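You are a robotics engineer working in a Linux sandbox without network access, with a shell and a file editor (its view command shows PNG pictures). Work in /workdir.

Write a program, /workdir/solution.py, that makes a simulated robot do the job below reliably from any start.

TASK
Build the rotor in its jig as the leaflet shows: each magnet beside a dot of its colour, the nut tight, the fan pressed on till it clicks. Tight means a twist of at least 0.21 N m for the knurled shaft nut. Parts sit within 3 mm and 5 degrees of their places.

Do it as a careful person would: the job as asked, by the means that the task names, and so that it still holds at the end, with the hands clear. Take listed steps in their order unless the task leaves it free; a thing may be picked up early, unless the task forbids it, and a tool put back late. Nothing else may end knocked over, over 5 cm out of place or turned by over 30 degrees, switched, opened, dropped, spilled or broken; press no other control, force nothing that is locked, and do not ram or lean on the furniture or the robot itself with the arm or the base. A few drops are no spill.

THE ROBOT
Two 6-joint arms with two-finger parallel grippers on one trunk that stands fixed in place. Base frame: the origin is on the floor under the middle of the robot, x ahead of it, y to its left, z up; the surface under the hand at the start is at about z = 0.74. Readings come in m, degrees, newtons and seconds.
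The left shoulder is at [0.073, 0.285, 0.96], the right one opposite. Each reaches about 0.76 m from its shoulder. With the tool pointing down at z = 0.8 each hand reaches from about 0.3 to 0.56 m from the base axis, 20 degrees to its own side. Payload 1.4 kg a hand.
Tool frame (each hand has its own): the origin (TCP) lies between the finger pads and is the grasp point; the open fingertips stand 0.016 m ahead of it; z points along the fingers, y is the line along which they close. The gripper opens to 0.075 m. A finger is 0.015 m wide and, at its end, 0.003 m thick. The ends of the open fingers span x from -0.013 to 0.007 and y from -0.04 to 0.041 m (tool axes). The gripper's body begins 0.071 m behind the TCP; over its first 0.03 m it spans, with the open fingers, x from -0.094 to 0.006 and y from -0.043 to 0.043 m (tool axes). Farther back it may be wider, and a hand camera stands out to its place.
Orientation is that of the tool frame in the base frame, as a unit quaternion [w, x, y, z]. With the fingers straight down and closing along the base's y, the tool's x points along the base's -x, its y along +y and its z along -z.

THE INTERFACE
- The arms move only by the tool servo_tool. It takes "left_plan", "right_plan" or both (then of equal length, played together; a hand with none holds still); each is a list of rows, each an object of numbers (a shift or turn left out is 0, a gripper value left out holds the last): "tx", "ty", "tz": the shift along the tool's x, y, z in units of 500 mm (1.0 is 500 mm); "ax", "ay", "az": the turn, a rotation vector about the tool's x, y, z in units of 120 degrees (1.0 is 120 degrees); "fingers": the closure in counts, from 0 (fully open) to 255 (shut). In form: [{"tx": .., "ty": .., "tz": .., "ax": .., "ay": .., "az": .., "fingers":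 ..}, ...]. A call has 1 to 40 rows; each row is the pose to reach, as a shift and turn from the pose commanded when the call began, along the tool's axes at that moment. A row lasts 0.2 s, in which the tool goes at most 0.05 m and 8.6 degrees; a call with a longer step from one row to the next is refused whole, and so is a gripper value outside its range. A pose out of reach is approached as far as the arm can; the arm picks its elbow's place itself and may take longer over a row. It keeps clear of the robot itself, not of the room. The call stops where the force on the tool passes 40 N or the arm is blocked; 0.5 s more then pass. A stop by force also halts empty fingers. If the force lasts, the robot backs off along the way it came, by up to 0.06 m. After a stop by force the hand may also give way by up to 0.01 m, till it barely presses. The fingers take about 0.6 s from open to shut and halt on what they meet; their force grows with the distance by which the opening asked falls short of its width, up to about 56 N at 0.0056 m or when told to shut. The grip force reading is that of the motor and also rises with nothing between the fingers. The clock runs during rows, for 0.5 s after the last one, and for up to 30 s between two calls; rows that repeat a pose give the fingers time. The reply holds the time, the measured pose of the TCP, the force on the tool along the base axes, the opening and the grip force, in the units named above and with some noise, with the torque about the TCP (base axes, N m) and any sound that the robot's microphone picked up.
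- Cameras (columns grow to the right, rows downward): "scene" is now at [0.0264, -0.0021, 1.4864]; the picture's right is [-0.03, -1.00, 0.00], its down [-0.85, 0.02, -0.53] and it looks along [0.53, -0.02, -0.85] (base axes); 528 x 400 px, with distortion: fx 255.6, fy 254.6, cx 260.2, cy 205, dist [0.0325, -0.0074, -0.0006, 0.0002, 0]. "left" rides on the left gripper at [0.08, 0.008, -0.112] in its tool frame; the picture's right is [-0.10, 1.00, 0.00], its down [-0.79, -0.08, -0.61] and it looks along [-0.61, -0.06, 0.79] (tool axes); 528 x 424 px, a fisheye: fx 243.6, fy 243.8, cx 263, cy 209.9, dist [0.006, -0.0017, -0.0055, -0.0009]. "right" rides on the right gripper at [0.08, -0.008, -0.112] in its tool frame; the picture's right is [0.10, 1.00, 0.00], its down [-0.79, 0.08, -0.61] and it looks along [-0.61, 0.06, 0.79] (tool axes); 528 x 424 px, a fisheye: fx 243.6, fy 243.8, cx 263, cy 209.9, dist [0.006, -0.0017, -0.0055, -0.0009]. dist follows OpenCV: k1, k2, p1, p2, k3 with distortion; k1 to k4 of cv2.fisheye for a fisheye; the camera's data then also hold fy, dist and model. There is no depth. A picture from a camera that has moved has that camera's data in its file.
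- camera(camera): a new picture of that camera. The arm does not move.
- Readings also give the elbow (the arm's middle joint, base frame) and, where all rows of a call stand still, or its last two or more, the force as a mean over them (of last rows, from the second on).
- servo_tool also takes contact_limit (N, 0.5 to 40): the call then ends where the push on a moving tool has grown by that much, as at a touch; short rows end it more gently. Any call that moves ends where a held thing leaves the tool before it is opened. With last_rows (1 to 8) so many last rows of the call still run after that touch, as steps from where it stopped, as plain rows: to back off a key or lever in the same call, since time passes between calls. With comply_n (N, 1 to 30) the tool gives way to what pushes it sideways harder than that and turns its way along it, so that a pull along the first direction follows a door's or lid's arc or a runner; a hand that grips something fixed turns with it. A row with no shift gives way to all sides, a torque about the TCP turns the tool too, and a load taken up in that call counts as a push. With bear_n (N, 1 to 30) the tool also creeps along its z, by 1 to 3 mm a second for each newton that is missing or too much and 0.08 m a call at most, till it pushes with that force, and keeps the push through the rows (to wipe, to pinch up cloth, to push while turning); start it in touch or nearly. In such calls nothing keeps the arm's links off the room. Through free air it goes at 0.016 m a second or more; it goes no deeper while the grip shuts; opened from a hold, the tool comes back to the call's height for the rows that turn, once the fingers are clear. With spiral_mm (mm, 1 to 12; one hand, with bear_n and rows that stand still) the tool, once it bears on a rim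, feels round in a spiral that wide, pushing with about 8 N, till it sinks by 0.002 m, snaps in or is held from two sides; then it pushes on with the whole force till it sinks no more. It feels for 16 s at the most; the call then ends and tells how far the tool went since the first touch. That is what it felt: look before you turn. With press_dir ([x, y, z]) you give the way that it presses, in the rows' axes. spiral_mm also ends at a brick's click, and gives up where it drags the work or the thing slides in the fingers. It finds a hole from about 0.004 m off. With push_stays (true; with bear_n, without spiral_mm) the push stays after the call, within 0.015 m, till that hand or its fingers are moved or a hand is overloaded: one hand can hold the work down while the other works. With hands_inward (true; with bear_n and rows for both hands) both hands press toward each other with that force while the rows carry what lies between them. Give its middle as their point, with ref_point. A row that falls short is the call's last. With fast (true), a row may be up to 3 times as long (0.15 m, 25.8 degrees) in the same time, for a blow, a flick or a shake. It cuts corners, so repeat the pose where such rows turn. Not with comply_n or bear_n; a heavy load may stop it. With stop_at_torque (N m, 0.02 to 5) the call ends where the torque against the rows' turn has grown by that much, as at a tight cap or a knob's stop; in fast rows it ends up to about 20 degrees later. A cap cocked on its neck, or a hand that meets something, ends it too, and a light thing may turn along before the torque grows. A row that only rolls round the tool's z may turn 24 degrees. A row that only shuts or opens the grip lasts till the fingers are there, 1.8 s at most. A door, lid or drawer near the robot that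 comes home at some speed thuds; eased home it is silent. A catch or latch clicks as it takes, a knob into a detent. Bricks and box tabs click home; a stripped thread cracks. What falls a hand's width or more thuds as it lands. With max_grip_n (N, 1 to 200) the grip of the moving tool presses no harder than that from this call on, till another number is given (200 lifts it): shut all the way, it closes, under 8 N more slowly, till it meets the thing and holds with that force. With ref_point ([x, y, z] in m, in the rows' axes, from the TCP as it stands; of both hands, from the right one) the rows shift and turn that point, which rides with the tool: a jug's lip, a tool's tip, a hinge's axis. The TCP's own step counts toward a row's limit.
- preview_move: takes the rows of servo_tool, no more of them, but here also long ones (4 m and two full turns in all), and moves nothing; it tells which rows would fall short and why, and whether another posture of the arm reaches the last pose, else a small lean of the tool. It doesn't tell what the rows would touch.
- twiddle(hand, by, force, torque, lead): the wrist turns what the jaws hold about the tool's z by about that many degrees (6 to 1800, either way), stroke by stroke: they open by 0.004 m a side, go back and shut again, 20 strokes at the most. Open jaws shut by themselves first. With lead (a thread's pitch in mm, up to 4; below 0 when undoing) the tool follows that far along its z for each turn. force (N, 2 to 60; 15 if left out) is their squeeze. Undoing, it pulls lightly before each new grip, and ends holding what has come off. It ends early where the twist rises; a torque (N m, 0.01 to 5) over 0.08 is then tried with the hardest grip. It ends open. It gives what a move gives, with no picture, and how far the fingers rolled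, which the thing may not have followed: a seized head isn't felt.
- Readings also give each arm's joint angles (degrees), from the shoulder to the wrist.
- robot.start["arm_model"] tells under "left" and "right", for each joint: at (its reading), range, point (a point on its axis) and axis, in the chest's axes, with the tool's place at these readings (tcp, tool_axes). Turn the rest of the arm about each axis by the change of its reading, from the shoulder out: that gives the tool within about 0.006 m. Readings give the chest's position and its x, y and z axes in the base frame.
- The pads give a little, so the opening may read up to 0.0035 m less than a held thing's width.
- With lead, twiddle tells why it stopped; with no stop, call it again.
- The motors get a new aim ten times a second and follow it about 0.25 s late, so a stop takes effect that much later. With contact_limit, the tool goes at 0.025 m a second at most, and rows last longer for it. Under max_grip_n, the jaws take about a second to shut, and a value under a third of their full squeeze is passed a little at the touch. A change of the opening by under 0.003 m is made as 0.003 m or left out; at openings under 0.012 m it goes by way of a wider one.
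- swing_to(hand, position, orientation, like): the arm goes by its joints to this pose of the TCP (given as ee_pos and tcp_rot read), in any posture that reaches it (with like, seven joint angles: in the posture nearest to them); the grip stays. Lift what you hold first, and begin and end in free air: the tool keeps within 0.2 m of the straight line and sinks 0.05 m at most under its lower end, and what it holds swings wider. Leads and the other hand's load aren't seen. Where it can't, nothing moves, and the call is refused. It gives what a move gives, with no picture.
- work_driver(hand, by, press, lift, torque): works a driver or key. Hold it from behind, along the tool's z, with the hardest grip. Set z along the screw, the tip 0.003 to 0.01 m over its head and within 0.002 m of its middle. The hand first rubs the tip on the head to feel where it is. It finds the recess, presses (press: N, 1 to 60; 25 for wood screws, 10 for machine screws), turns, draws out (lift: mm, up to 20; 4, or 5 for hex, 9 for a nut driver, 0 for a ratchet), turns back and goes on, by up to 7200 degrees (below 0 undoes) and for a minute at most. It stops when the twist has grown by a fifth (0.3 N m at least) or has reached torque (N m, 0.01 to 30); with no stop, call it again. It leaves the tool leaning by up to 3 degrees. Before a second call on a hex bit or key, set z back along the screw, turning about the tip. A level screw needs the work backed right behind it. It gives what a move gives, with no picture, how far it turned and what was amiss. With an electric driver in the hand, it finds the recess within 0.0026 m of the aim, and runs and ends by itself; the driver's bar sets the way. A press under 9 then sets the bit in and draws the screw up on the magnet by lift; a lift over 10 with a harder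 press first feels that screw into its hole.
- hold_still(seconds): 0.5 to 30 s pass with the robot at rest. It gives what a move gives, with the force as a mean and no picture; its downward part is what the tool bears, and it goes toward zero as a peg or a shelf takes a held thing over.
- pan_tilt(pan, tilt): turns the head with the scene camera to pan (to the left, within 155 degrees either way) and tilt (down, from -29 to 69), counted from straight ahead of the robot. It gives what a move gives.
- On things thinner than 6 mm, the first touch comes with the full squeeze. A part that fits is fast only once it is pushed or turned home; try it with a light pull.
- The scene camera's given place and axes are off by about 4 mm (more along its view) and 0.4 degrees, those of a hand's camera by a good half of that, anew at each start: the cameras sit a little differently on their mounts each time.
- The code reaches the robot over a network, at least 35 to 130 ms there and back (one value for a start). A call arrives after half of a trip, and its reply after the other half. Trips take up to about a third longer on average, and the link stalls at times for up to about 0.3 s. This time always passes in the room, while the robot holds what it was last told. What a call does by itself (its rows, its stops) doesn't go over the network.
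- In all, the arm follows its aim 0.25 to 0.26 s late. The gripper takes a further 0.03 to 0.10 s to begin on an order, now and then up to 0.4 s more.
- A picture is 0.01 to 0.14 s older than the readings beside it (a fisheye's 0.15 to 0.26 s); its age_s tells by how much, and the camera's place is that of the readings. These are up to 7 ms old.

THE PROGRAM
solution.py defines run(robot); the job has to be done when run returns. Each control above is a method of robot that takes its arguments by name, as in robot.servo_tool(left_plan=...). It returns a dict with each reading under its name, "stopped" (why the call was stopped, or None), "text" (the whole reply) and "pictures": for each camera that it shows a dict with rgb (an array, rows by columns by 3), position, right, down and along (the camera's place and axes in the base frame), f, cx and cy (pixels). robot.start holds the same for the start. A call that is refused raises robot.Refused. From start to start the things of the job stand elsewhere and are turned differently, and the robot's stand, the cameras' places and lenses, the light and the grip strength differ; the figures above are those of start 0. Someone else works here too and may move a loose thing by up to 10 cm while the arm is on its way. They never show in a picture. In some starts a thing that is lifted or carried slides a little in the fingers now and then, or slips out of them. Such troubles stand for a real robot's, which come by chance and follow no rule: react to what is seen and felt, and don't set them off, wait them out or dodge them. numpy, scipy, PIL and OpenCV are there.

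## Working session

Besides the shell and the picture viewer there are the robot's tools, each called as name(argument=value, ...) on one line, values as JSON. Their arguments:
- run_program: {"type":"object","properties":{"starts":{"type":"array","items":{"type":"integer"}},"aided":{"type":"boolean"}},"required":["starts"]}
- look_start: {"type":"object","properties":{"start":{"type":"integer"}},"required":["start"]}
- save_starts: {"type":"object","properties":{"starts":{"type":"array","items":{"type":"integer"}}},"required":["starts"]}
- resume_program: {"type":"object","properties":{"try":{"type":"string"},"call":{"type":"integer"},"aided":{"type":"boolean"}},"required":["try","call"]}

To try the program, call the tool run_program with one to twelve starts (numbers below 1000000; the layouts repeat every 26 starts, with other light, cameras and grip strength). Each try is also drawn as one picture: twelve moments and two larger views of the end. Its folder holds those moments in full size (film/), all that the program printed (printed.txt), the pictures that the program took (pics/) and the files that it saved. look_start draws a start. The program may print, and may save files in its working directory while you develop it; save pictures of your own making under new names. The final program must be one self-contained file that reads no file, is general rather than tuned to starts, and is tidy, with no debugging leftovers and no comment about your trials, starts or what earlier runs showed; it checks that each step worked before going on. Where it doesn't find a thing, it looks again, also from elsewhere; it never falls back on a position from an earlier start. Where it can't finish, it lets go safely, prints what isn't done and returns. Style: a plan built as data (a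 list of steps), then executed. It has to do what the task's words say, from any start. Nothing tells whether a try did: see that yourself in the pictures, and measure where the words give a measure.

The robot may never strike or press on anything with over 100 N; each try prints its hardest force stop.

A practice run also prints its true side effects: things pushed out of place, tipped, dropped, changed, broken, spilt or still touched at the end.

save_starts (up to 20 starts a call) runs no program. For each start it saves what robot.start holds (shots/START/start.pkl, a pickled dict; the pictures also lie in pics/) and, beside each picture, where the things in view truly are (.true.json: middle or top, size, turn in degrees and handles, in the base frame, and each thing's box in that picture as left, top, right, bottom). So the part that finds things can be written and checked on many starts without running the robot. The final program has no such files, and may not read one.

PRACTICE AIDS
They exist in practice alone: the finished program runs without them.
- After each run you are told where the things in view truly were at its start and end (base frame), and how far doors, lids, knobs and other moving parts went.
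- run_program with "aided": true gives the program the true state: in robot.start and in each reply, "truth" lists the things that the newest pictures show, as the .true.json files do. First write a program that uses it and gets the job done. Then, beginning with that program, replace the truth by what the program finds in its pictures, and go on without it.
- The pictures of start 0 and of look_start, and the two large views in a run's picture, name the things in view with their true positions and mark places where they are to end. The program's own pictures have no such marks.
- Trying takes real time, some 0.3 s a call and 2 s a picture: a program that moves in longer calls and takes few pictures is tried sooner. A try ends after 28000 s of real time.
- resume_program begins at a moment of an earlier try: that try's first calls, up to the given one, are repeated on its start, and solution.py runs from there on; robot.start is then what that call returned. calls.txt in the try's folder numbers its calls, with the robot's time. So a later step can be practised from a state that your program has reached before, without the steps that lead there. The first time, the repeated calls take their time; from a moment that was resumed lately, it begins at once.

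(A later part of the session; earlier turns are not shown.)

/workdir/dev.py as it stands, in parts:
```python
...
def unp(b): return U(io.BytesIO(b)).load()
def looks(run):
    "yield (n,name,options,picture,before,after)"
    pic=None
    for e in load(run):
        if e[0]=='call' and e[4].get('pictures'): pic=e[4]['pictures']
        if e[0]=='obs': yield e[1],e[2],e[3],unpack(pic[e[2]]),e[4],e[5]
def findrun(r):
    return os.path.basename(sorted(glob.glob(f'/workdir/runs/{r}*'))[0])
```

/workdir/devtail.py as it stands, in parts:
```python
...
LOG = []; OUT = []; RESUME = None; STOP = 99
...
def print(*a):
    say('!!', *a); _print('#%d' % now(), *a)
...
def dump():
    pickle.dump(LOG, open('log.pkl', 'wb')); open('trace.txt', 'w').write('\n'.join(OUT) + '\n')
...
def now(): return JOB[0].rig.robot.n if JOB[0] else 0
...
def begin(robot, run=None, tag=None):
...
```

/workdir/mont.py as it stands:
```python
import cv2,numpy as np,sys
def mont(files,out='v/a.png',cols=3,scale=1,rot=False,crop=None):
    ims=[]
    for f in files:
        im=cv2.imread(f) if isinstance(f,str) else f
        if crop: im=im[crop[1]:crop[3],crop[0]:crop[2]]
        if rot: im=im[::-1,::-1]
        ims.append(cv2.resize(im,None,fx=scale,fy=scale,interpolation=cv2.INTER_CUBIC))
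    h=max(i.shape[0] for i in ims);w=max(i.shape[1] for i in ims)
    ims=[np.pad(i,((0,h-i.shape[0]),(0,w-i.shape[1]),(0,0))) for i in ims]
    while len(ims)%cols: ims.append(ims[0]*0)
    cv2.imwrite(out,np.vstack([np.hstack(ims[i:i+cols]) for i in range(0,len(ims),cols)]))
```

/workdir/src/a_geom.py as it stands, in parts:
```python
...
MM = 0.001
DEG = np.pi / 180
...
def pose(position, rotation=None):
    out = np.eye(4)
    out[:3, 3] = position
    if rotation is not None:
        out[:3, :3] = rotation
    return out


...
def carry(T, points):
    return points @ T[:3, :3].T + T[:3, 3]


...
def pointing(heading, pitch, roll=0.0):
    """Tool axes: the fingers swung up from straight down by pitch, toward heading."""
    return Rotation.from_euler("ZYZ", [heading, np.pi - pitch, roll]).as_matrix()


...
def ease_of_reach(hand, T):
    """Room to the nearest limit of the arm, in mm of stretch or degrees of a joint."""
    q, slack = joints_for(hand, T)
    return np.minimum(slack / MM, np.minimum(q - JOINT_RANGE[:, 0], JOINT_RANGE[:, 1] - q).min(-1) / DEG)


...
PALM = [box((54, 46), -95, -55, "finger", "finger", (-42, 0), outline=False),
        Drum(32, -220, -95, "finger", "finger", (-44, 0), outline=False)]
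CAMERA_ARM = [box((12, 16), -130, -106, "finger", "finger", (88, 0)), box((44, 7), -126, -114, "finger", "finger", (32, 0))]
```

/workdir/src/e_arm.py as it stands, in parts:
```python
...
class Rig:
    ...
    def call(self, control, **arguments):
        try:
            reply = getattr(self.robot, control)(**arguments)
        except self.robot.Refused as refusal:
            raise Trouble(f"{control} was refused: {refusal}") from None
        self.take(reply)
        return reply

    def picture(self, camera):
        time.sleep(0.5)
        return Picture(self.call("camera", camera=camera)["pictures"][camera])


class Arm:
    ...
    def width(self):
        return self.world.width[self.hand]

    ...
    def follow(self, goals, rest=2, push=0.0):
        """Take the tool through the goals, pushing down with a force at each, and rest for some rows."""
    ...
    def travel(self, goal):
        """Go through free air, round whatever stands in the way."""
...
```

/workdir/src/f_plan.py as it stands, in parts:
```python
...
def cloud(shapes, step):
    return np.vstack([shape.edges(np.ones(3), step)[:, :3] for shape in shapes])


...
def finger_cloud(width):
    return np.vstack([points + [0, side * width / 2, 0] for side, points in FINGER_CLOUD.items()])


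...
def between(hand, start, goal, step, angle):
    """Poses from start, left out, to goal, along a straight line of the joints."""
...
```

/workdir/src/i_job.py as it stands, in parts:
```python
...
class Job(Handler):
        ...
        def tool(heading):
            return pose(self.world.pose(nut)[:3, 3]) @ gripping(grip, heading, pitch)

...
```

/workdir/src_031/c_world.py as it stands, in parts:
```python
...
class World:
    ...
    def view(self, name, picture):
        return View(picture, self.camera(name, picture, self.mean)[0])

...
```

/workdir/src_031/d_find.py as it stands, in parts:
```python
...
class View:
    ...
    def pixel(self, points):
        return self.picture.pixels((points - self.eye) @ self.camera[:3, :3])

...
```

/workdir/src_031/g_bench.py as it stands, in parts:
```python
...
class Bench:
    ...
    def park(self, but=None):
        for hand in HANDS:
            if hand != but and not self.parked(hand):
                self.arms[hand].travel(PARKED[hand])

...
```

```bash
cd /workdir && cat src/i_job.py devtail.py build.sh dev.py
```

```text
# ---------------------------------------------------------------- the job

SEATS = {   # mm over the bench at which a part's foot meets the work, is let go and comes to rest
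    "shaft": (37.5, 22, 17), "core": (129.5, 60, 55), "magnet": (87, 72, 55), "ring": (129.5, 90, 87),
    "nut": (129.5, 112, 107), "fan": (129.5, 120, 115),
}
NUT_HOME, FAN_HOME = 100 * MM, 112 * MM
TIGHT = 0.21
WIND_UP = 8 * DEG   # by which the shaft turns along in the jig's socket


class Job(Handler):
    """Each step of the job, and the check that goes with it."""

    twist = 0.0

    def place_of(self, kind):
        frames = [np.eye(4)] if kind in KEYED else ANY_YAW
        return Place(self.rotor or self.part["jig"], frames, *np.array(SEATS[kind]) * MM, 1)

    def join(self, thing, height):
        """From now on count a part as one with the rotor."""
        T = self.world.pose(thing) @ pose(-UP * height)
        self.world.remove(thing)
        self.rotor = self.rotor or self.world.add("rotor", T, RESTING)
        self.rotor.shapes = self.rotor.shapes + [shape.raised(height) for shape in thing.shapes]
        if thing.kind in KEYED:
            self.world.put(self.rotor, pose([*T[:2, 3], TABLE], T[:3, :3]), spread(0.7, 0.7, 0.3, 0.7, 0.7, 1.5))

    def rests_at(self, kind, height, within):
        """Look from the side whether a part sits on the work at a height."""
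        thing, place = self.part[kind], self.place_of(kind)
        before = self.world.pose(thing)
        self.world.put(thing, self.at(place, height), spread(0.7, 0.7, 2.5, 0.7, 0.7, 3))
        if not self.inspect(thing, ASIDE):
            self.world.put(thing, before, spread(2, 2, 4, 1, 1, 3))
            return False
        return self.offset(thing, place)[2, 3] < height + within

    def surveyed(self):
        return bool(self.inspect(self.part["jig"]))

    def mount(self, kind):
        self.rig.snapped = False
        self.locate(self.part[kind])
        self.bring(self.part[kind], self.place_of(kind))

    def mounted(self, kind):
        rest = self.place_of(kind).rest
        there = self.rests_at(kind, rest, 2.5 * MM)
        if there and kind not in ("nut", "fan"):
            self.join(self.part[kind], rest)
        return there

    def slot_place(self, slot):
        frames = [upright(*polar(SLOT_RADIUS * MM, SLOTS[slot]), 0, SLOTS[slot] + flip) for flip in (0, np.pi)]
        return Place(self.rotor, frames, *np.array(SEATS["magnet"]) * MM, 0.5)

    def insert(self, slot):
        """Put a magnet of the colour of the slot's dot into it: the handiest in the holder, else a stray one."""
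        place, colour = self.slot_place(slot), self.dots[slot]
        self.read_magnets()
        if all(magnet.kind != colour for magnet in self.magnets):
            self.magnets.append(self.world.add(colour, upright(0.42, 0, TABLE), FOUND))
            self.locate(self.magnets[-1])
        magnet = min((magnet for magnet in self.magnets if magnet.kind == colour),
                     key=lambda magnet: self.hold_for(magnet, self.end(place)).cost)
        self.bring(magnet, place)
        self.magnets.remove(magnet)
        self.world.remove(magnet)

    def stands_out(self, slot):
        """How far the magnet stands out of a slot; None if there is none."""
        place, colour = self.slot_place(slot), self.dots[slot]
        view = self.inspect(self.rotor, (20 * DEG, -25 * MM, 150 * MM))
        if not view:
            raise Trouble("the rotor can't be seen")
        flush = ([slot_shape(slot, colour).raised(place.rest)], self.world.pose(self.rotor))
        heights, scene = MM * np.array([0, 3, 6, 10, 14, 18, 23, 28]), self.world.scene()
        scenes = [scene + [flush, (SHAPES[colour], self.at(place, place.rest + height))] for height in heights]
        misfit = view.choose([scene] + scenes, view.window(SHAPES[colour], self.at(place, place.entry - 2 * MM), 2))
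        return [None, *heights][misfit.argmin()]

    def inserted(self, slot):
        """Look whether the slot is filled, and push down a magnet that has stuck."""
        place = self.slot_place(slot)
        for _ in range(4):
            height = self.stands_out(slot)
            if not height:
                break
            top = place.frames[0][:3, 3] + UP * (place.entry + height)
            self.press(self.rotor, self.tips_on(self.rotor, top, 0), (4, 4, 6, 8))
        if height == 0:
            self.rotor.shapes = self.rotor.shapes + [slot_shape(slot, self.dots[slot]).raised(place.rest)]
        return height == 0

    def tighten(self):
        """Run the nut down stroke by stroke till it is tight; then turn the rotor back to the middle of its play."""
        nut, grip = self.part["nut"], GRIPS["nut"][0]._replace(tips=4.7 * MM, force=200)
        hand, pitch, first, last = best_swing(self.world.pose(nut), grip)
        arm, stations = self.arms[hand], np.linspace(first, last, 7)

        def tool(heading):
            return pose(self.world.pose(nut)[:3, 3]) @ gripping(grip, heading, pitch)

        def swing(start, end):
            arm.follow([tool(heading) for heading in np.linspace(start, end, int(abs(end - start) / (6.5 * DEG)) + 2)[1:]])
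            return self.rig.state[hand + "_torque"][2]

        def shut(heading):
            self.world.doubt(nut, spread(0.3, 0.3, 0.7, 0.3, 0.3, 0))
            self.look(hand)
            arm.settle(tool(heading), PAD, (1.3 * MM, 1.1 * MM, 2 * DEG), tries=4)
            arm.shut_on(grip, "nut")

        self.approach(arm, nut, inverse(self.world.pose(nut)) @ tool(first), grip.width + grip.room)
        legs = [(start, end, swing(start, end)) for start, end in zip(stations, stations[1:])]
        end, twists, tight = last, [], False
        for _ in range(45):
            swing(end, first)
            shut(first)
            for count, (start, end, friction) in enumerate(legs):
                twist = swing(start, end) - friction
                twists = twists + [twist] if twist > 0.6 * TIGHT else []
                tight = len(twists) > 1 and twist > 1.55 * TIGHT or len(twists) > 7
                if tight or min(len(twists), count + 1) > 2:
                    break
            arm.grip(grip.width + grip.room)
            if tight:
                swing(end, end + WIND_UP)
                shut(end + WIND_UP)
                swing(end + WIND_UP, end + 2 * WIND_UP)
                arm.grip(grip.width + grip.room)
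                self.twist = max(twists)
                break
        arm.line(backed(arm.tool, 50 * MM), 8 * MM)

    def tightened(self):
        done = self.rests_at("nut", NUT_HOME, 2 * MM) and self.twist >= TIGHT
        if done:
            self.join(self.part["nut"], NUT_HOME)
        return done

    def press_fan(self):
        fan = self.part["fan"]
        self.press(fan, self.tips_on(fan, UP * 15 * MM, 16 * MM), (6, 12, 17, 22, 27, 32, 36, 36))

    def fan_pressed(self):
        return self.rests_at("fan", FAN_HOME, 2.5 * MM) and self.rig.snapped

    def hands_clear(self):
        return all(self.parked(hand) for hand in HANDS)

    def attempt(self, step):
        """Do a step till its check passes, and put things right after each mishap."""
        for _ in range(TRIES):
            for action in (step.do, step.check):
                try:
                    if action(self, *step.arguments) and action is step.check:
                        return True
                except Trouble as trouble:
                    print(f"{step.text}: {trouble}")
                    self.recover()
        return False

    def recover(self):
        for _ in range(3):
            try:
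                return self.let_go()
            except Trouble as trouble:
                print(f"letting go: {trouble}")


TRIES = 5
Step = namedtuple("Step", "text do check arguments", defaults=[()])
PLAN = [
    Step("find the jig and the parts", Job.survey, Job.surveyed),
    Step("set the shaft into the jig", Job.mount, Job.mounted, ("shaft",)),
    Step("slide the core onto the shaft", Job.mount, Job.mounted, ("core",)),
    *(Step(f"put a magnet into slot {slot + 1}", Job.insert, Job.inserted, (slot,)) for slot in range(6)),
    Step("lay the end ring on", Job.mount, Job.mounted, ("ring",)),
    Step("set the nut on", Job.mount, Job.mounted, ("nut",)),
    Step("screw the nut tight", Job.tighten, Job.tightened),
    Step("set the fan on", Job.mount, Job.mounted, ("fan",)),
    Step("press the fan home", Job.press_fan, Job.fan_pressed),
    Step("take the hands clear", Job.park, Job.hands_clear),
]


def run(robot):
    job = Job(robot)
    for number, step in enumerate(PLAN):
        if not job.attempt(step):
            job.attempt(PLAN[-1])
            print("Not done:", "; ".join(step.text for step in PLAN[number:-1]))
            return
    print(f"The rotor is built: the nut took {job.twist:.2f} N m and the fan clicked.")


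# ======== development harness (not part of the final program)
import pickle, traceback, os, sys, types, io
np.set_printoptions(linewidth=200, precision=2, suppress=True)
def mmdeg(v): return np.asarray(v) * [1e3, 1e3, 1e3, 1 / DEG, 1 / DEG, 1 / DEG]
LOG = []; OUT = []; RESUME = None; STOP = 99
_print = print
def say(*a):
    s = ' '.join(str(x) for x in a); OUT.append(s)
def print(*a):
    say('!!', *a); _print('#%d' % now(), *a)
class Spy:
    def __init__(self, robot): self._r = robot; self.start = robot.start; self.Refused = robot.Refused; self.n = 0
    def __getattr__(self, name):
        def f(**k):
            r = getattr(self._r, name)(**k); self.n += 1
            e = {a: b for a, b in r.items() if a != 'pictures'}
            if r.get('pictures'):
                e['pictures'] = {c: {**p, 'rgb': cv2.imencode('.png', p['rgb'], [cv2.IMWRITE_PNG_COMPRESSION, 1])[1]} for c, p in r['pictures'].items()}
            LOG.append(('call', self.n, name, k, e))
            if name != 'camera':
                extra = [l for l in r['text'].split('\n') if not l.startswith(('time:', 'left_', 'right_', 'chest', 'head pan', 'left joints allow', 'right joints allow', 'truth'))]
                h = 'left' if 'left_plan' in k else 'right'
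                if r['stopped'] or extra or 'max_grip_n' in k or np.linalg.norm(r[h + '_force']) > 15:
                    say(' #%d' % self.n, name, h[0], k.get('max_grip_n', ''), 'F', r[h + '_force'], 'M', r[h + '_torque'], 'w %.1f' % (r[h + '_width'] * 1e3), 'g', r[h + '_gripper_force'], [x[:200] for x in extra])
            return r
        return f
def dump():
    pickle.dump(LOG, open('log.pkl', 'wb')); open('trace.txt', 'w').write('\n'.join(OUT) + '\n')
JOB = [None]
def now(): return JOB[0].rig.robot.n if JOB[0] else 0
def desc(T):
    return '(%.1f %.1f %.1f) tilt %.1f,%.1f yaw %.1f' % (*(T[:3, 3] - [0, 0, TABLE]) * 1e3, T[0, 2] / DEG, T[1, 2] / DEG, yaw_of(T) / DEG)
def wrapm(cls, name, post, pre=None):
    f = getattr(cls, name)
    def g(self, *a, **k):
        n = now()
        if pre: pre(self, *a, **k)
        r = f(self, *a, **k)
        if post: post(self, r, n, *a, **k)
        return r
    setattr(cls, name, g)
_obs = World.observe
def observe(self, name, picture, **k):
    before = pickle.dumps(self); t = time.process_time()
    r = _obs(self, name, picture, **k)
    LOG.append(('obs', now(), name, k, before, pickle.dumps(self)))
    old = pickle.loads(before)
    if name != 'scene': old.note(name, picture.told @ inverse(MOUNT[name]))
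    say(' #%d look %s' % (now(), name[0]), mmdeg(gap(old.tool(name), self.tool(name)))[:3].round(1) if name != 'scene' else '',
          ' '.join(f'{k.kind[:2]}{int(v*100)}' for k, v in r.items()),
          *['held %s %s' % (t.kind, mmdeg(gap(old.pose(o), old.tool(t.hand) @ t.base)).round(1)) for t, o in zip(self.things, old.things) if t.hand])
    return r
World.observe = observe
NAMES = {'shaft': 'collared', 'core': 'core', 'ring': 'ring', 'nut': 'nut', 'fan': 'fan', 'red': 'red m', 'blue': 'blue m', 'holder': 'magnet holder', 'stand': 'shaft holder'}
def truth(thing):
    job = JOB[0]; p = job.world.pose(thing)[:3, 3]
    T = [t for t in job.rig.state.get('truth') or [] if NAMES.get(thing.kind, '?') in t['name']]
    if not T: return ''
    t = min(T, key=lambda t: np.linalg.norm(np.array(t['centre']) - p))
    return 'TRUE (%d %d %d) tilt %d yaw %d' % (t['centre'][0] * 1e3, t['centre'][1] * 1e3, round((t['foot_top_z'][0] - TABLE) * 1e3), t['tilt'], t['yaw'] + 90)
def hdesc(h, T=None): return '%s cost %.1f w%d pitch %.0f' % (h.hand, h.cost, h.grip.width * 1e3, np.arccos(-h.tool[2, 2]) / DEG) if h.hand else 'none'
wrapm(Arm, 'settle', lambda s, r, n, goal, point, within, **k: say(' #%d settle %d' % (now(), now() - n), ((carry(goal, point) - carry(s.tool, point)) * 1e3).round(1), 'bias', mmdeg(s.bias)[:3].round(1)))
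wrapm(Arm, 'send', lambda s, r, n, aims, width=None, **k: LOG.append(('aim', now(), s.hand, aims[-1], s.rig.reading(s.hand), s.held and s.held.kind, len(aims))))
wrapm(Arm, 'bear', lambda s, r, n, rot, pushes, *a: say(' #%d bear' % now(), pushes[-1], 'F', s.rig.state[s.hand + '_force'], 'tip', ((carry(s.tool, TIP) - UP * TABLE) * 1e3).round(1)))
wrapm(Bench, 'locate', lambda s, r, n, t: say('located', t.kind, desc(s.world.pose(t)), truth(t), s.dots if t.kind == 'core' else ''))
wrapm(Bench, 'read_magnets', lambda s, r, n: say('magnets', [m.kind for m in s.magnets]))
wrapm(Handler, 'best_way', lambda s, r, n, t, p: say('way', t.kind, '%.1f' % r[0], hdesc(r[1]), 'direct' if r[2] is p else 'via ' + desc(s.at(r[2], 0))))
wrapm(Handler, 'attach', lambda s, r, n, arm, t: say('attached', t.kind, desc(s.world.pose(t)), truth(t)))
wrapm(Handler, 'feel', lambda s, r, n, arm, p, h, d: say('   feel %.1f' % (h * 1e3), d, '->', (r * 1e3).round(1), 'F', s.rig.state[arm.hand + '_force'], truth(arm.held)))
wrapm(Job, 'rests_at', lambda s, r, n, kind, h, w: say('rests', kind, r, desc(shifted(s.offset(s.part[kind], s.place_of(kind)), UP * TABLE)), truth(s.part[kind])))
wrapm(Job, 'stands_out', lambda s, r, n, slot: say('stands out', slot, r))
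def _tw(s, r, n, goals, **k):
    job = JOB[0]
    if job and job.tightening and s.width < 30 * MM: say('   leg M %.2f w %.1f' % (s.rig.state[s.hand + '_torque'][2], s.width * 1e3), truth(job.part['nut'])[5:], yaw_true('collared'))
def yaw_true(name): return [t['yaw'] + 90 for t in JOB[0].rig.state.get('truth') or [] if name in t['name']]
wrapm(Arm, 'follow', lambda s, r, n, goals, *a, **k: _tw(s, r, n, goals))
Job.tightening = False
def mark(job, tag=''):
    robot = job.rig.robot; job.rig.robot = None; pic = job.picture; job.picture = None; pics = job.rig.state.pop('pictures', None)
    LOG.append(('mark', robot.n, tag, pickle.dumps(job))); job.rig.robot = robot; job.picture = pic
wrapm(Bench, 'look', lambda s, r, n, *a, **k: mark(s, now()))
CLASSES = ('Job', 'Rig', 'World', 'Arm', 'Thing', 'Drum', 'Block', 'Hold', 'Grip', 'End', 'Place')
_m = types.ModuleType('sol'); _m.__dict__.update(globals()); sys.modules['sol'] = _m
for _c in CLASSES: globals()[_c].__module__ = 'sol'
def begin(robot, run=None, tag=None):
    sys.modules['sol'] = _m
    robot = Spy(robot); LOG.append(('start', {k: v for k, v in robot.start.items() if k != 'pictures'}))
    if run:
        e = [e for e in pickle.load(open(f'/workdir/runs/{run}/log.pkl', 'rb')) if e[0] == 'mark' and e[2] == tag][-1]
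        job = pickle.loads(e[3]); job.rig.robot = robot; robot.n = e[1]; job.rig.take(robot.start)
    else: job = Job(robot)
    JOB[0] = job
    return job
def steps(job, first=0, last=99):
    for number, step in list(enumerate(PLAN))[first:last]:
        mark(job, 'step%d' % number); say('==== step', number, step.text, 'call', now(), 't', job.rig.state['time'], 'real', time.strftime('%H:%M:%S'))
        job.tightening = number == 11
        if not job.attempt(step):
            job.attempt(PLAN[-1]); print('NOT DONE', step.text); return
    print('done, twist %.2f' % job.twist, 't', job.rig.state['time'])
def run(robot):
    try:
        job = begin(robot, *(RESUME[:2] if RESUME else ()))
        steps(job, RESUME[2] if RESUME else 0, STOP)
    except Exception: print(traceback.format_exc())
    dump()
#!/bin/sh
cd /workdir; cat src/*.py devtail.py "$@" > solution.py; python3 -m py_compile solution.py && wc -l solution.py
import os
os.environ['OMP_NUM_THREADS']=os.environ['OPENBLAS_NUM_THREADS']='1'
import glob,pickle
for f in sorted(glob.glob('/workdir/src/*.py')): exec(compile(open(f).read(),f,'exec'))
from mont import mont
np.set_printoptions(linewidth=200,precision=2,suppress=True)
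def overlay(scene,pic,C,scale=3,bodies=None,spacing=3,gamma=.75):
    O=Outline(scene,pic,C,[k for k in range(len(scene)) if any(s.outline for s in scene[k][0])] if bodies is None else bodies,spacing)
    im=cv2.resize((255*(pic.rgb/255.)**gamma).astype(np.uint8)[...,::-1],None,fx=scale,fy=scale,interpolation=cv2.INTER_CUBIC)
    for u in pic.pixels(O.ray@C[:3,:3]): cv2.circle(im,(int(round((u[0]+.5)*scale-.5)),int(round((u[1]+.5)*scale-.5))),1 if scale>2 else 0,(255,0,255),-1)
    return im
def start(s): return pickle.load(open(f'/workdir/shots/{s}/start.pkl','rb'))
def readpose(st,h):
    q=st[h+'_tcp_rot'];return pose(st[h+'_ee_pos'],Rotation.from_quat(q[1:]+q[:1]).as_matrix())
KIND={'collared shaft':'shaft','slotted core':'core','brass end ring':'ring','knurled shaft nut':'nut','cooling fan':'fan','magnet holder':'holder','shaft holder':'stand','red magnet':'red','blue magnet':'blue'}
def truthposes(T):
    out=[]
    for t in T:
        k=KIND.get(t['name'])
        if k: out.append((k,upright(*t['centre'][:2],t['foot_top_z'][0],(t['yaw']+(0 if k=='holder' else 90))*DEG)))
    return out
STAND={23:(.605,.19),6:(.655,.19),10:(.605,.24),14:(.555,.14)}
def layout(s):
    import truth
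    L=truthposes(truth.things(s%26))
    if not any(k=='stand' for k,T in L): L.append(('stand',upright(*STAND[s%26],TABLE)))
    S=[T for k,T in L if k=='stand'][0]
    return [('jig',upright(S[0,3]-.07,S[1,3]-.14,TABLE))]+L
def mmdeg(v): return np.asarray(v)*[1e3,1e3,1e3,1/DEG,1/DEG,1/DEG]
def show(w,name,pic,scale=3,**k):
    im=overlay(w.scene(),pic,w.camera(name,pic,w.mean)[0],scale,**k)
    return im if name=='scene' else im[::-1,::-1]
def load(run):
    L=pickle.load(open(f'/workdir/runs/{run}/log.pkl','rb'))
    return L
def unpack(p): return Picture({**p,'rgb':cv2.imdecode(p['rgb'],1)})
import sys,types,io
class U(pickle.Unpickler):
    def find_class(self,m,n): return globals()[n] if m=='sol' else super().find_class(m,n)
def unp(b): return U(io.BytesIO(b)).load()
def looks(run):
    "yield (n,name,options,picture,before,after)"
    pic=None
    for e in load(run):
        if e[0]=='call' and e[4].get('pictures'): pic=e[4]['pictures']
        if e[0]=='obs': yield e[1],e[2],e[3],unpack(pic[e[2]]),e[4],e[5]
def findrun(r):
    return os.path.basename(sorted(glob.glob(f'/workdir/runs/{r}*'))[0])
```

```bash
cd /workdir && cat t27.py && cat sv.py && ls runs | tail -20 && cat t23.py t26.py
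```

```text
# share benchmark: true shares and shares of displaced things
from dev import *
import collections
mode=sys.argv[1]
if mode!='old':
    p=[float(x) for x in mode.split(',')]
    def likeness(self, change):
        scale=np.ones_like(self.step); scale[:,0]=np.clip(p[0]-p[1]*np.linalg.norm(self.step[:,1:],axis=1),p[2],1)
        step=self.step*scale; change=change*scale[:,None]
        size = np.linalg.norm(step, axis=1)[:, None]
        way = (step / size)[:, None]
        along = (change * way).sum(-1)
        return np.clip((along - 0.7 * np.linalg.norm(change - along[..., None] * way, axis=-1)) / size, 0, None)
    Outline.likeness=likeness
S=collections.defaultdict(list);F=collections.defaultdict(list);rng=np.random.default_rng(0)
for run in ['031_start0']+['033_start%d'%s for s in (9,3,1,4,19,18)]:
    for i,(n,name,k,pic,b,a) in enumerate(looks(run)):
        if name=='scene' or i%2 or (run.endswith('t3') and n>108) or (run.endswith('18') and n>285): continue
        w=unp(a);tip=carry(w.tool(name),PAD)
        near=sorted(range(len(w.things)),key=lambda k:np.linalg.norm(carry(w.pose(w.things[k]),w.things[k].shapes[0].middle)-tip))[:2]
        near=[k for k in near if w.things[k].kind!='leaflet']
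        x,c,sh=w.refine(name,pic,near,w.mean,(3,2))
        for k in sh: S[w.things[k].kind].append(sh[k])
        k=near[0];t=w.things[k]
        if t.hand: continue
        t.base=shifted(t.base,np.r_[polar(rng.uniform(.015,.05),rng.uniform(0,7)),0]);w.doubt(t,RESTING)
        own=np.zeros_like(w.cover);own[t.states,t.states]=w.cover[t.states,t.states]
        x=w.search(name,pic,[k],w.mean,own);x,c,sh=w.refine(name,pic,[k],x,(4,3,2))
        if k in sh: F[t.kind].append(sh[k])
print(mode)
for k in S: print('%-7s n%3d true'%(k,len(S[k])),(np.percentile(S[k],[0,3,10,50])*100).round(),'false n%d'%len(F[k]),(np.percentile(F[k] or [0],[50,90,100])*100).round())
# sv.py run n,n,.. [half] [scale] [raw|before|both] [focus kind]
from dev import *
run=findrun(sys.argv[1]);ns=[int(a) for a in sys.argv[2].split(',')]
half=int(sys.argv[3]) if len(sys.argv)>3 else 100;scale=int(sys.argv[4]) if len(sys.argv)>4 else 3
mode=sys.argv[5] if len(sys.argv)>5 else 'after';focus=sys.argv[6] if len(sys.argv)>6 else None
ims=[]
for n,name,k,pic,b,a in looks(run):
    if n not in ns: continue
    w=unp(b if mode=='before' else a)
    if name!='scene': w.note(name,pic.told@inverse(MOUNT[name]))
    v=w.view(name,pic)
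    p=carry(w.pose([t for t in w.things if t.kind==focus][0]),np.array([0,0,.02])) if focus else carry(w.tool(name),np.array([0.01,0,.03])) if name!='scene' else w.things[2].base[:3,3]
    u=v.pixel(p)
    for m in (['raw','after'] if mode=='both' else [mode]):
        im=overlay(w.scene(),pic,v.camera,scale,bodies=[] if m=='raw' else None)
        im=cv2.getRectSubPix(im,(2*half*scale,2*half*scale),(int(u[0]*scale),int(u[1]*scale)))
        im=np.ascontiguousarray(im if name=='scene' else im[::-1,::-1]);cv2.putText(im,str(n),(5,20),0,.7,(0,255,255),2);ims.append(im)
mont(ims,'v/a.png',cols=min(len(ims),max(1,1500//(2*half*scale))))
021_start9
022_start9
023_start9
024_start9
025_start9
026_start9
027_start9
028_start9
029_start9
030_start9
031_start0
031_start9
032_start0
033_start1
033_start18
033_start19
033_start3
033_start4
033_start9
034_start18
from dev import *
run=findrun(sys.argv[1]);a,b=int(sys.argv[2]),int(sys.argv[3])
for e in load(run):
    if e[0]=='call' and a<=e[1]<=b and e[4].get('truth'):
        r=e[4]
        print(e[1],e[2],r.get('right_width'),r.get('right_torque'),' | '.join('%s %d,%d,%d t%d y%d'%(t['name'].split()[-1][:4],t['centre'][0]*1e3,t['centre'][1]*1e3,round((t['foot_top_z'][0]-.74)*1e3),t['tilt'],t['yaw']+90) for t in r['truth'] if any(k in t['name'] for k in sys.argv[4].split(','))))
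from dev import *
run=findrun(sys.argv[1]);a,b=int(sys.argv[2]),int(sys.argv[3])
for e in load(run):
    if e[0]=='call' and a<=e[1]<=b:
        r=e[4];h='left' if 'left_plan' in e[3] or e[3].get('hand')=='left' else 'right'
        tr=' | '.join('%s %d,%d,%d t%d y%d'%(t['name'].split()[-1][:4],t['centre'][0]*1e3,t['centre'][1]*1e3,round((t['foot_top_z'][0]-.74)*1e3),t['tilt'],t['yaw']+90) for t in r.get('truth') or [] if any(k in t['name'] for k in sys.argv[4].split(',')))
        if e[2]=='camera': print(e[1],'cam',tr)
        else: print(e[1],h[0],len(e[3].get(h+'_plan',[])),'t%.1f'%r['time'],((np.array(r[h+'_ee_pos'])-[0,0,.74])*1e3).round(),'w%.1f g%.0f'%(r[h+'_width']*1e3,r[h+'_gripper_force']),r[h+'_force'],tr,[l for l in r['text'].split('\n') if l.startswith(('heard','stopped'))] or '')
```

```bash
cd /workdir && grep -n "====\|!!\|^way\|attached" runs/033_start18/trace.txt | head -60
```

```text
1:==== step 0 find the jig and the parts call 0 t 0.0 real 17:40:37
8:==== step 1 set the shaft into the jig call 20 t 41.4 real 17:41:09
11:way shaft 1.2 left cost 1.2 w12 pitch 38 direct
18:attached shaft (475.2 70.7 0.0) tilt -0.1,0.1 yaw -105.2 TRUE (479 69 0) tilt 0 yaw 254
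33:==== step 2 slide the core onto the shaft call 56 t 89.9 real 17:41:54
38:way core 3.9 left cost 3.9 w56 pitch 42 direct
45:attached core (428.8 182.9 -0.1) tilt -0.0,0.0 yaw -126.6 TRUE (434 180 0) tilt 0 yaw 233
71:==== step 3 put a magnet into slot 1 call 103 t 158.5 real 17:43:04
75:way red 3.3 left cost 3.3 w16 pitch 33 direct
82:attached red (400.3 -95.4 4.9) tilt 0.1,0.0 yaw -24.6 TRUE (405 -98 5) tilt 0 yaw -26
97:==== step 4 put a magnet into slot 2 call 141 t 220.0 real 17:43:58
101:way blue 4.0 left cost 4.0 w5 pitch 38 direct
108:attached blue (420.9 -52.7 4.9) tilt 0.0,0.1 yaw -23.5 TRUE (424 -56 5) tilt 0 yaw -24
125:==== step 5 put a magnet into slot 3 call 186 t 289.9 real 17:45:04
129:way red 4.2 left cost 4.2 w16 pitch 40 direct
136:attached red (439.6 -10.0 4.8) tilt 0.1,0.2 yaw -24.8 TRUE (444 -13 5) tilt 0 yaw -25
151:==== step 6 put a magnet into slot 4 call 227 t 354.6 real 17:46:06
155:way blue 3.7 left cost 3.7 w16 pitch 38 direct
162:attached blue (443.6 -115.9 5.4) tilt 0.1,0.2 yaw -24.3 TRUE (448 -118 5) tilt 0 yaw -25
177:==== step 7 put a magnet into slot 5 call 276 t 430.2 real 17:47:15
181:way red 7.7 left cost 7.7 w5 pitch 45 direct
197:!! put a magnet into slot 5: the grip missed the red
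205:way red 7.6 left cost 7.6 w5 pitch 45 direct
221:!! put a magnet into slot 5: the grip missed the red
229:way red 7.5 left cost 7.5 w5 pitch 45 direct
245:!! put a magnet into slot 5: the grip missed the red
253:way red 7.6 left cost 7.6 w5 pitch 45 direct
260:attached red (466.9 -74.2 5.3) tilt -0.2,0.8 yaw -25.6 TRUE (470 -78 10) tilt 1 yaw -26
339:!! put a magnet into slot 5: the red won't go on
360:way red 4.6 left cost 4.6 w5 pitch 45 direct
367:attached red (430.2 -225.0 -0.0) tilt 0.2,0.1 yaw 31.4 TRUE (433 -227 0) tilt 0 yaw 31
369:!! put a magnet into slot 5: the red slipped out of the fingers
374:!! NOT DONE put a magnet into slot 5
```

```bash
cd /workdir && sed -n 177,200p runs/033_start18/trace.txt | cut -c1-220; ls runs/033_start18 runs/033_start18/film | head -40; ls shots/0 shots/0/pics
```

```text
==== step 7 put a magnet into slot 5 call 276 t 430.2 real 17:47:15
 #281 look r [-0.1  0.1  0.3] ho100 ji87 fa95 ri92 nu30 ro63
located holder (442.0 -62.8 0.2) tilt 0.2,0.2 yaw -114.8 TRUE (446 -66 0) tilt 0 yaw -25 
magnets ['blue', 'red']
way red 7.7 left cost 7.7 w5 pitch 45 direct
 #284 servo_tool l 200 F [-1.6, -2.2, -0.3] M [0.05, -0.02, 0.04] w 19.5 g 0.1 []
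 #288 look l [-0.6  0.6  0. ] ho98 fa96 bl71 re79
 #289 servo_tool l  F [-1.1, 0.5, 18.6] M [2.53, -1.57, 0.53] w 19.5 g 0.1 []
 #290 look l [1.9 1.9 2. ] ho97 fa91 bl62 re89
 #291 servo_tool l  F [-2.6, 1.3, 21.7] M [2.79, -1.76, 0.7] w 19.5 g 0.1 []
 #292 servo_tool l  F [-3.1, 2.7, 26.8] M [3.3, -2.2, 0.8] w 19.5 g 0.1 []
 #293 servo_tool l  F [-5.1, 2.4, 26.9] M [3.33, -2.28, 0.92] w 19.5 g 0.0 []
 #294 servo_tool l  F [-5.3, 2.6, 22.2] M [2.87, -2.0, 0.87] w 19.5 g 0.0 []
 #295 servo_tool l  F [-2.7, 1.3, 25.4] M [3.34, -2.25, 0.84] w 19.5 g 0.0 []
 #296 servo_tool l  F [-3.4, 0.3, 25.6] M [3.28, -2.2, 0.83] w 19.5 g 0.0 []
 #297 servo_tool l  F [-5.6, 3.1, 27.0] M [3.32, -2.35, 0.95] w 19.5 g 0.1 []
 #298 servo_tool l  F [-6.2, 4.1, 21.0] M [2.57, -1.91, 0.89] w 19.5 g 0.1 []
 #298 settle 8 [-11.1 -16.6  -2.9] bias [-4. -4. -4.]
 #299 look l [0.5 0.9 1.9] ho97 fa94 bl79 re79
 #300 servo_tool l 50 F [-2.4, 2.9, 22.7] M [2.88, -1.97, 0.74] w 0.0 g 33.6 []
!! put a magnet into slot 5: the grip missed the red
 #301 servo_tool l 200 F [-4.3, 3.6, 20.7] M [2.74, -1.9, 0.81] w 12.1 g 0.0 []
 #303 servo_tool l 200 F [-1.6, 0.7, -0.3] M [-0.02, -0.03, -0.01] w 75.0 g 0.0 []
 #307 look l [-0.6 -1.7  0.6] ho98 ji55 st100 fa96 nu18 ro62 bl88 re93
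runs/033_start18:
calls.txt
film
film.png
log.pkl
pics
printed.txt
solution.py
trace.txt

runs/033_start18/film:
00_0s.png
01_37s.png
02_74s.png
03_108s.png
04_154s.png
05_217s.png
06_303s.png
07_417s.png
08_574s.png
09_675s.png
10_791s.png
11_865s.png
shots/0:
pics
start.pkl

shots/0/pics:
000_left.json
000_left.png
000_left.true.json
000_right.json
000_right.png
000_right.true.json
000_scene.json
000_scene.png
000_scene.true.json
```

```bash
cd /workdir && cat > x3.py <<'EOF'
def run(robot):
    job = begin(robot)
    try:
        job.park()
        job.rig.call("pan_tilt", pan=15, tilt=50)
        for hand in ("left",):
            arm = job.arms[hand]
            arm.travel(pose([0.36, 0.16, 1.05], pointing(-15*DEG, 40*DEG)))
            for p, R in (([0.42, 0.02, 1.2], pointing(-45*DEG, 90*DEG, 0)), ([0.42, 0.02, 1.2], pointing(-45*DEG, 90*DEG, 60*DEG)), ([0.42, 0.02, 1.2], pointing(-45*DEG, 90*DEG, 105*DEG)),
                         ([0.42, 0.02, 1.2], pointing(-45*DEG, 90*DEG, -60*DEG)), ([0.42, 0.02, 1.2], pointing(-45*DEG, 90*DEG, -105*DEG)), ([0.36, -0.02, 1.15], pointing(-80*DEG, 70*DEG, -60*DEG)), ([0.36, -0.02, 1.15], pointing(-80*DEG, 70*DEG, 100*DEG))):
                T = pose(p, R)
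                print(ease_of_reach(hand, T))
                if ease_of_reach(hand, T) < 2: continue
                arm.follow(between(hand, arm.tool, T, 35*MM, 7*DEG))
                pic = job.rig.picture("scene")
                LOG.append(('obs', now(), 'scene', {}, pickle.dumps(job.world), pickle.dumps(job.world)))
    except Exception: print(traceback.format_exc())
    dump()
EOF
./build.sh x3.py
```

```text
1802 solution.py
```

run_program(starts=[0])

```text
start 0: the program ran to its end; ended at 36 s after 19 calls; force stops 0; side effects: none; picture: runs/035_start0/film.png
truly, at the start (base frame, m): collared shaft middle [0.423, 0.203, 0.797], turned -64.0 degrees; slotted core middle [0.344, 0.042, 0.756], turned -101.0 degrees; brass end ring middle [0.614, -0.154, 0.747], turned -115.0 degrees; red magnet middle [0.402, -0.17, 0.761], turned -71.0 degrees; blue magnet middle [0.417, -0.215, 0.761], turned -71.0 degrees; red magnet middle [0.432, -0.259, 0.761], turned -71.0 degrees; blue magnet middle [0.447, -0.155, 0.761], turned -71.0 degrees; red magnet middle [0.462, -0.199, 0.761], turned -71.0 degrees; blue magnet middle [0.477, -0.244, 0.761], turned -71.0 degrees; knurled shaft nut middle [0.589, -0.225, 0.746], turned 67.0 degrees; cooling fan middle [0.665, -0.308, 0.747], turned -167.0 degrees; magnet holder middle [0.439, -0.207, 0.747], turned -71.0 degrees; shaft holder middle [0.605, 0.04, 0.754], turned -90.0 degrees
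truly, at the end (base frame, m): collared shaft middle [0.423, 0.203, 0.797], turned -64.0 degrees; slotted core middle [0.344, 0.042, 0.756], turned -101.0 degrees; brass end ring middle [0.614, -0.154, 0.747], turned -115.0 degrees; red magnet middle [0.402, -0.17, 0.761], turned -71.0 degrees; blue magnet middle [0.417, -0.215, 0.761], turned -71.0 degrees; red magnet middle [0.432, -0.259, 0.761], turned -71.0 degrees; blue magnet middle [0.447, -0.155, 0.761], turned -71.0 degrees; red magnet middle [0.462, -0.199, 0.761], turned -71.0 degrees; blue magnet middle [0.477, -0.244, 0.761], turned -71.0 degrees; knurled shaft nut middle [0.589, -0.225, 0.746], turned 67.0 degrees; cooling fan middle [0.665, -0.308, 0.747], turned -167.0 degrees; magnet holder middle [0.439, -0.207, 0.747], turned -71.0 degrees
#6 65.40142171706138
#8 58.000000000000014
#10 13.000000000000005
#12 58.000000000000014
#15 13.000000000000005
#17 40.370495003074275
#19 0.1181930119709438
```

```bash
cd /workdir && cat > t28.py <<'EOF'
from dev import *
ims=[]
for n,name,k,pic,b,a in looks(findrun(sys.argv[1])):
    w=unp(a);v=w.view(name,pic);T=w.tool('left')
    sc=4;im=cv2.resize((255*(pic.rgb/255.)**.6).astype(np.uint8)[...,::-1],None,fx=sc,fy=sc,interpolation=cv2.INTER_CUBIC)
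    for u in v.pixel(carry(T,np.vstack([cloud(CAMERA_ARM,3*MM)]))): cv2.circle(im,(int(u[0]*sc+2),int(u[1]*sc+2)),1,(255,0,255),-1)
    for u in v.pixel(carry(T,np.vstack([cloud(PALM,5*MM),finger_cloud(w.width['left'])]))): cv2.circle(im,(int(u[0]*sc+2),int(u[1]*sc+2)),1,(0,255,255),-1)
    u=v.pixel(carry(T,np.array([0.01,0,-.1])))
    ims.append(cv2.getRectSubPix(im,(700,700),(int(u[0]*sc),int(u[1]*sc))))
mont(ims,'v/a.png',cols=3)
EOF
python3 t28.py 035
```

```text
(no output)
```

View /workdir/v/a.png

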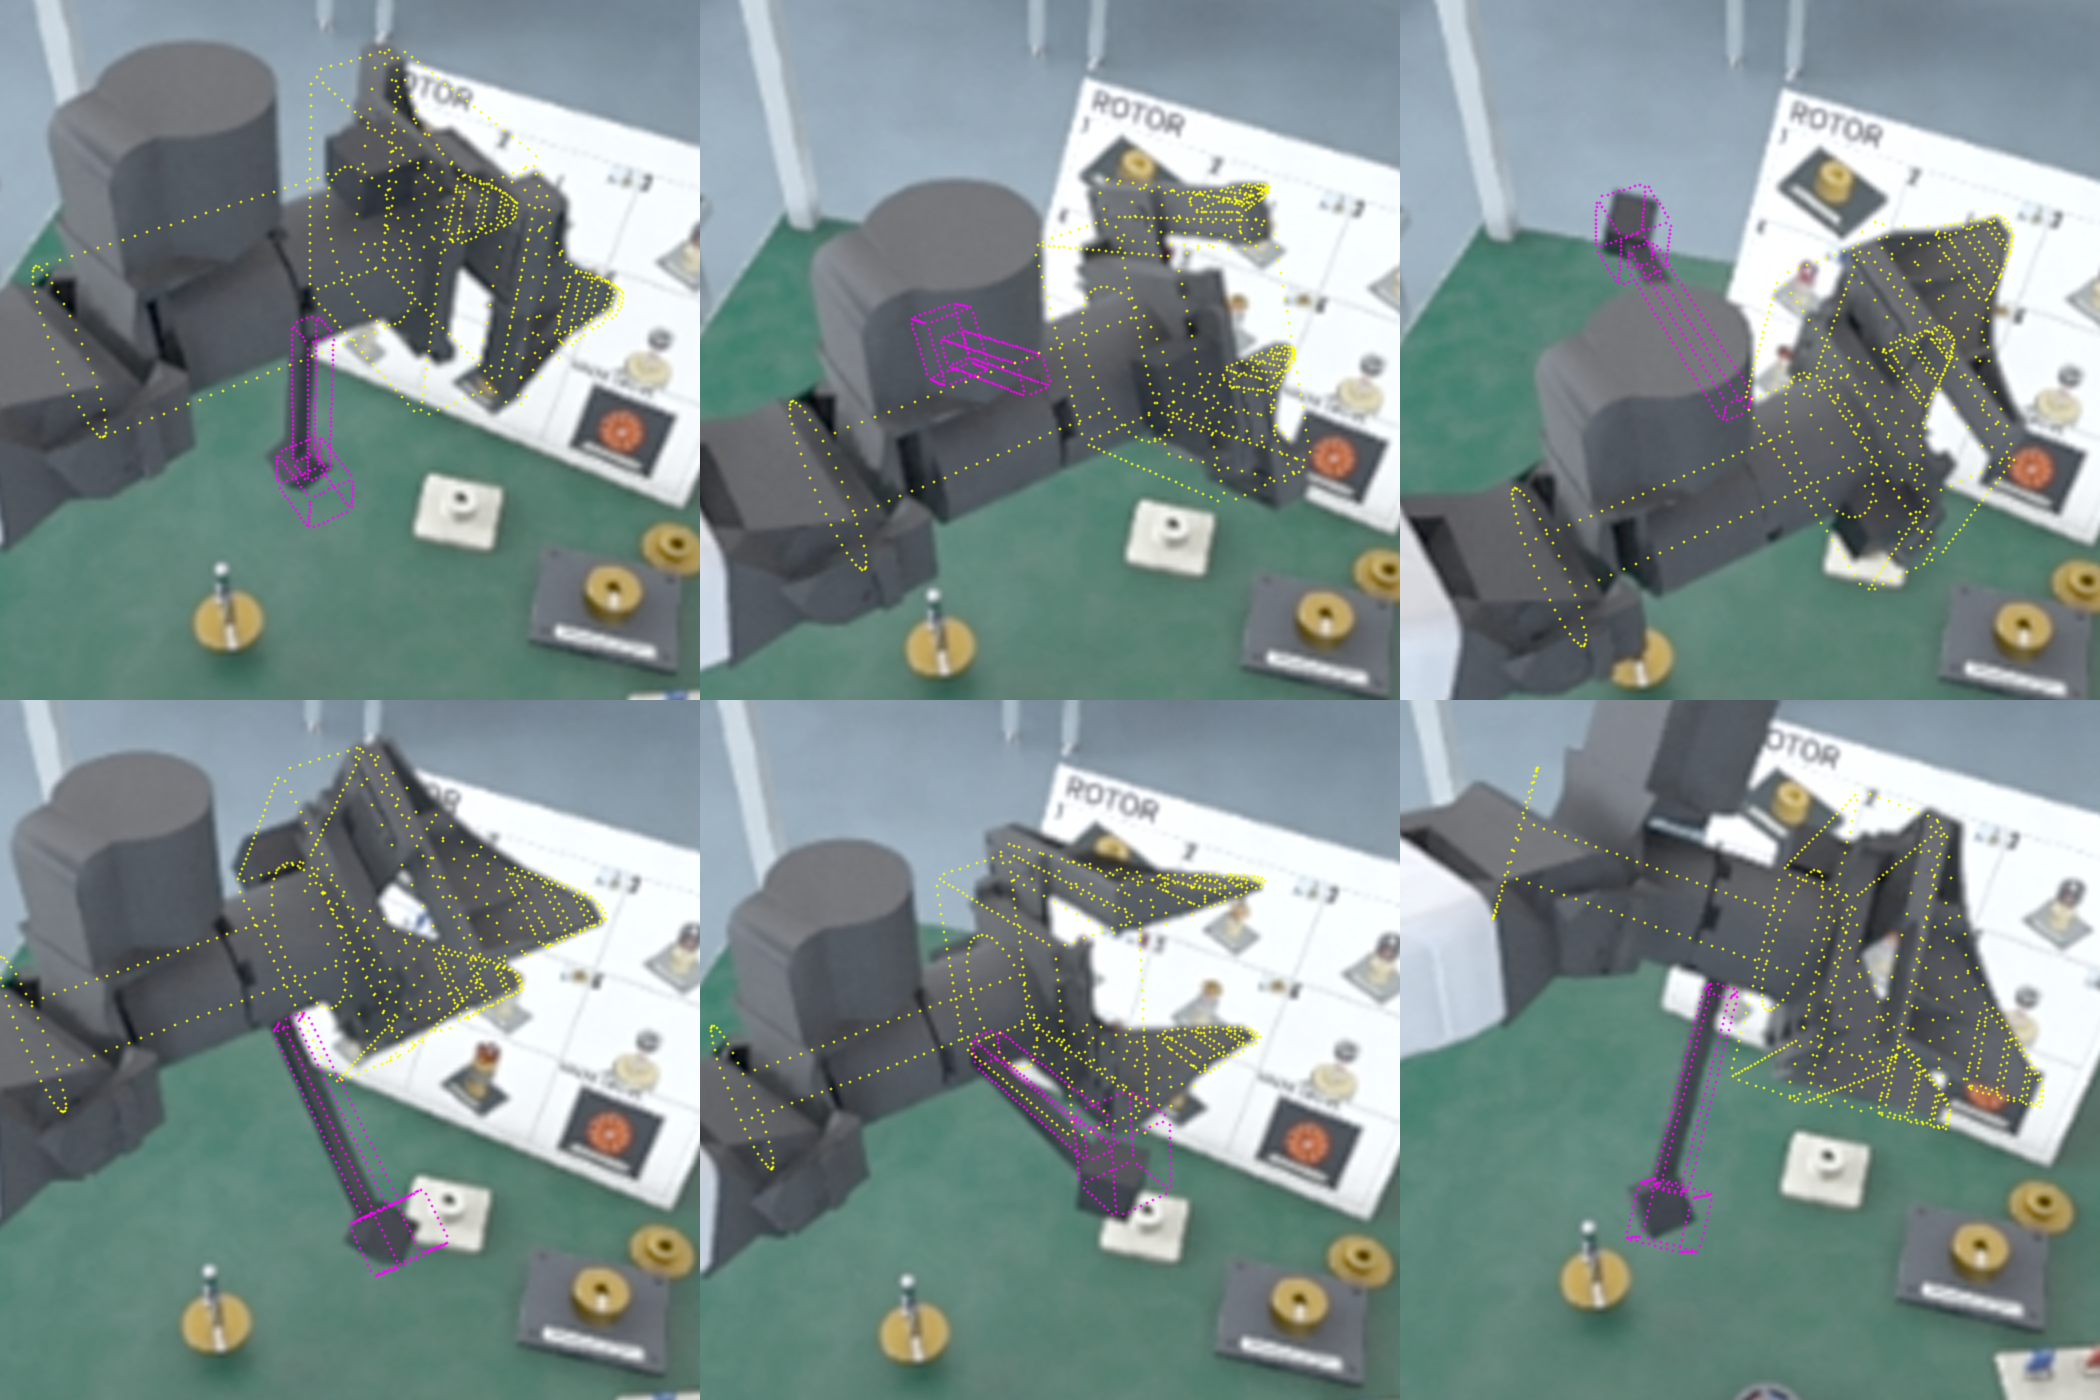

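```bash
cd /workdir && (time python3 t27.py 2.2,3,0.25 > /tmp/a.txt) 2>&1 | grep real & cd /workdir && python3 t27.py 2.2,3,0.1 > /tmp/b.txt; wait; cat /tmp/a.txt /tmp/b.txt
```

```text
real	0m20.781s
2.2,3,0.25
shaft   n 63 true [32. 55. 59. 65.] false n23 [ 3.  7. 11.]
core    n 64 true [31. 42. 55. 73.] false n20 [ 4. 10. 13.]
jig     n 62 true [50. 54. 58. 74.] false n4 [17. 68. 84.]
holder  n 39 true [ 85.  94.  96. 100.] false n19 [ 4. 58. 74.]
rotor   n162 true [20. 47. 55. 65.] false n23 [ 4.  8. 10.]
red     n 69 true [33. 47. 52. 76.] false n23 [ 0.  7. 29.]
blue    n 78 true [23. 31. 55. 73.] false n26 [ 0. 14. 28.]
ring    n 11 true [61. 62. 64. 79.] false n5 [4. 7. 8.]
nut     n 53 true [12. 26. 57. 73.] false n35 [ 3. 12. 20.]
fan     n  7 true [86. 87. 89. 96.] false n0 [0. 0. 0.]
stand   n 16 true [33. 34. 42. 89.] false n0 [0. 0. 0.]
2.2,3,0.1
shaft   n 63 true [31. 55. 59. 65.] false n23 [ 4.  8. 11.]
core    n 64 true [30. 42. 54. 73.] false n20 [ 4. 10. 15.]
jig     n 62 true [51. 54. 58. 74.] false n4 [16. 67. 84.]
holder  n 39 true [ 85.  94.  96. 100.] false n19 [ 4. 58. 74.]
rotor   n162 true [22. 47. 55. 66.] false n23 [ 4.  8. 10.]
red     n 69 true [40. 47. 54. 76.] false n23 [ 0.  9. 29.]
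blue    n 78 true [27. 31. 54. 70.] false n26 [ 0. 12. 28.]
ring    n 11 true [61. 62. 64. 79.] false n5 [4. 8. 9.]
nut     n 53 true [12. 26. 59. 73.] false n35 [ 3. 13. 20.]
fan     n  7 true [86. 86. 86. 91.] false n0 [0. 0. 0.]
stand   n 16 true [33. 34. 42. 89.] false n0 [0. 0. 0.]
```

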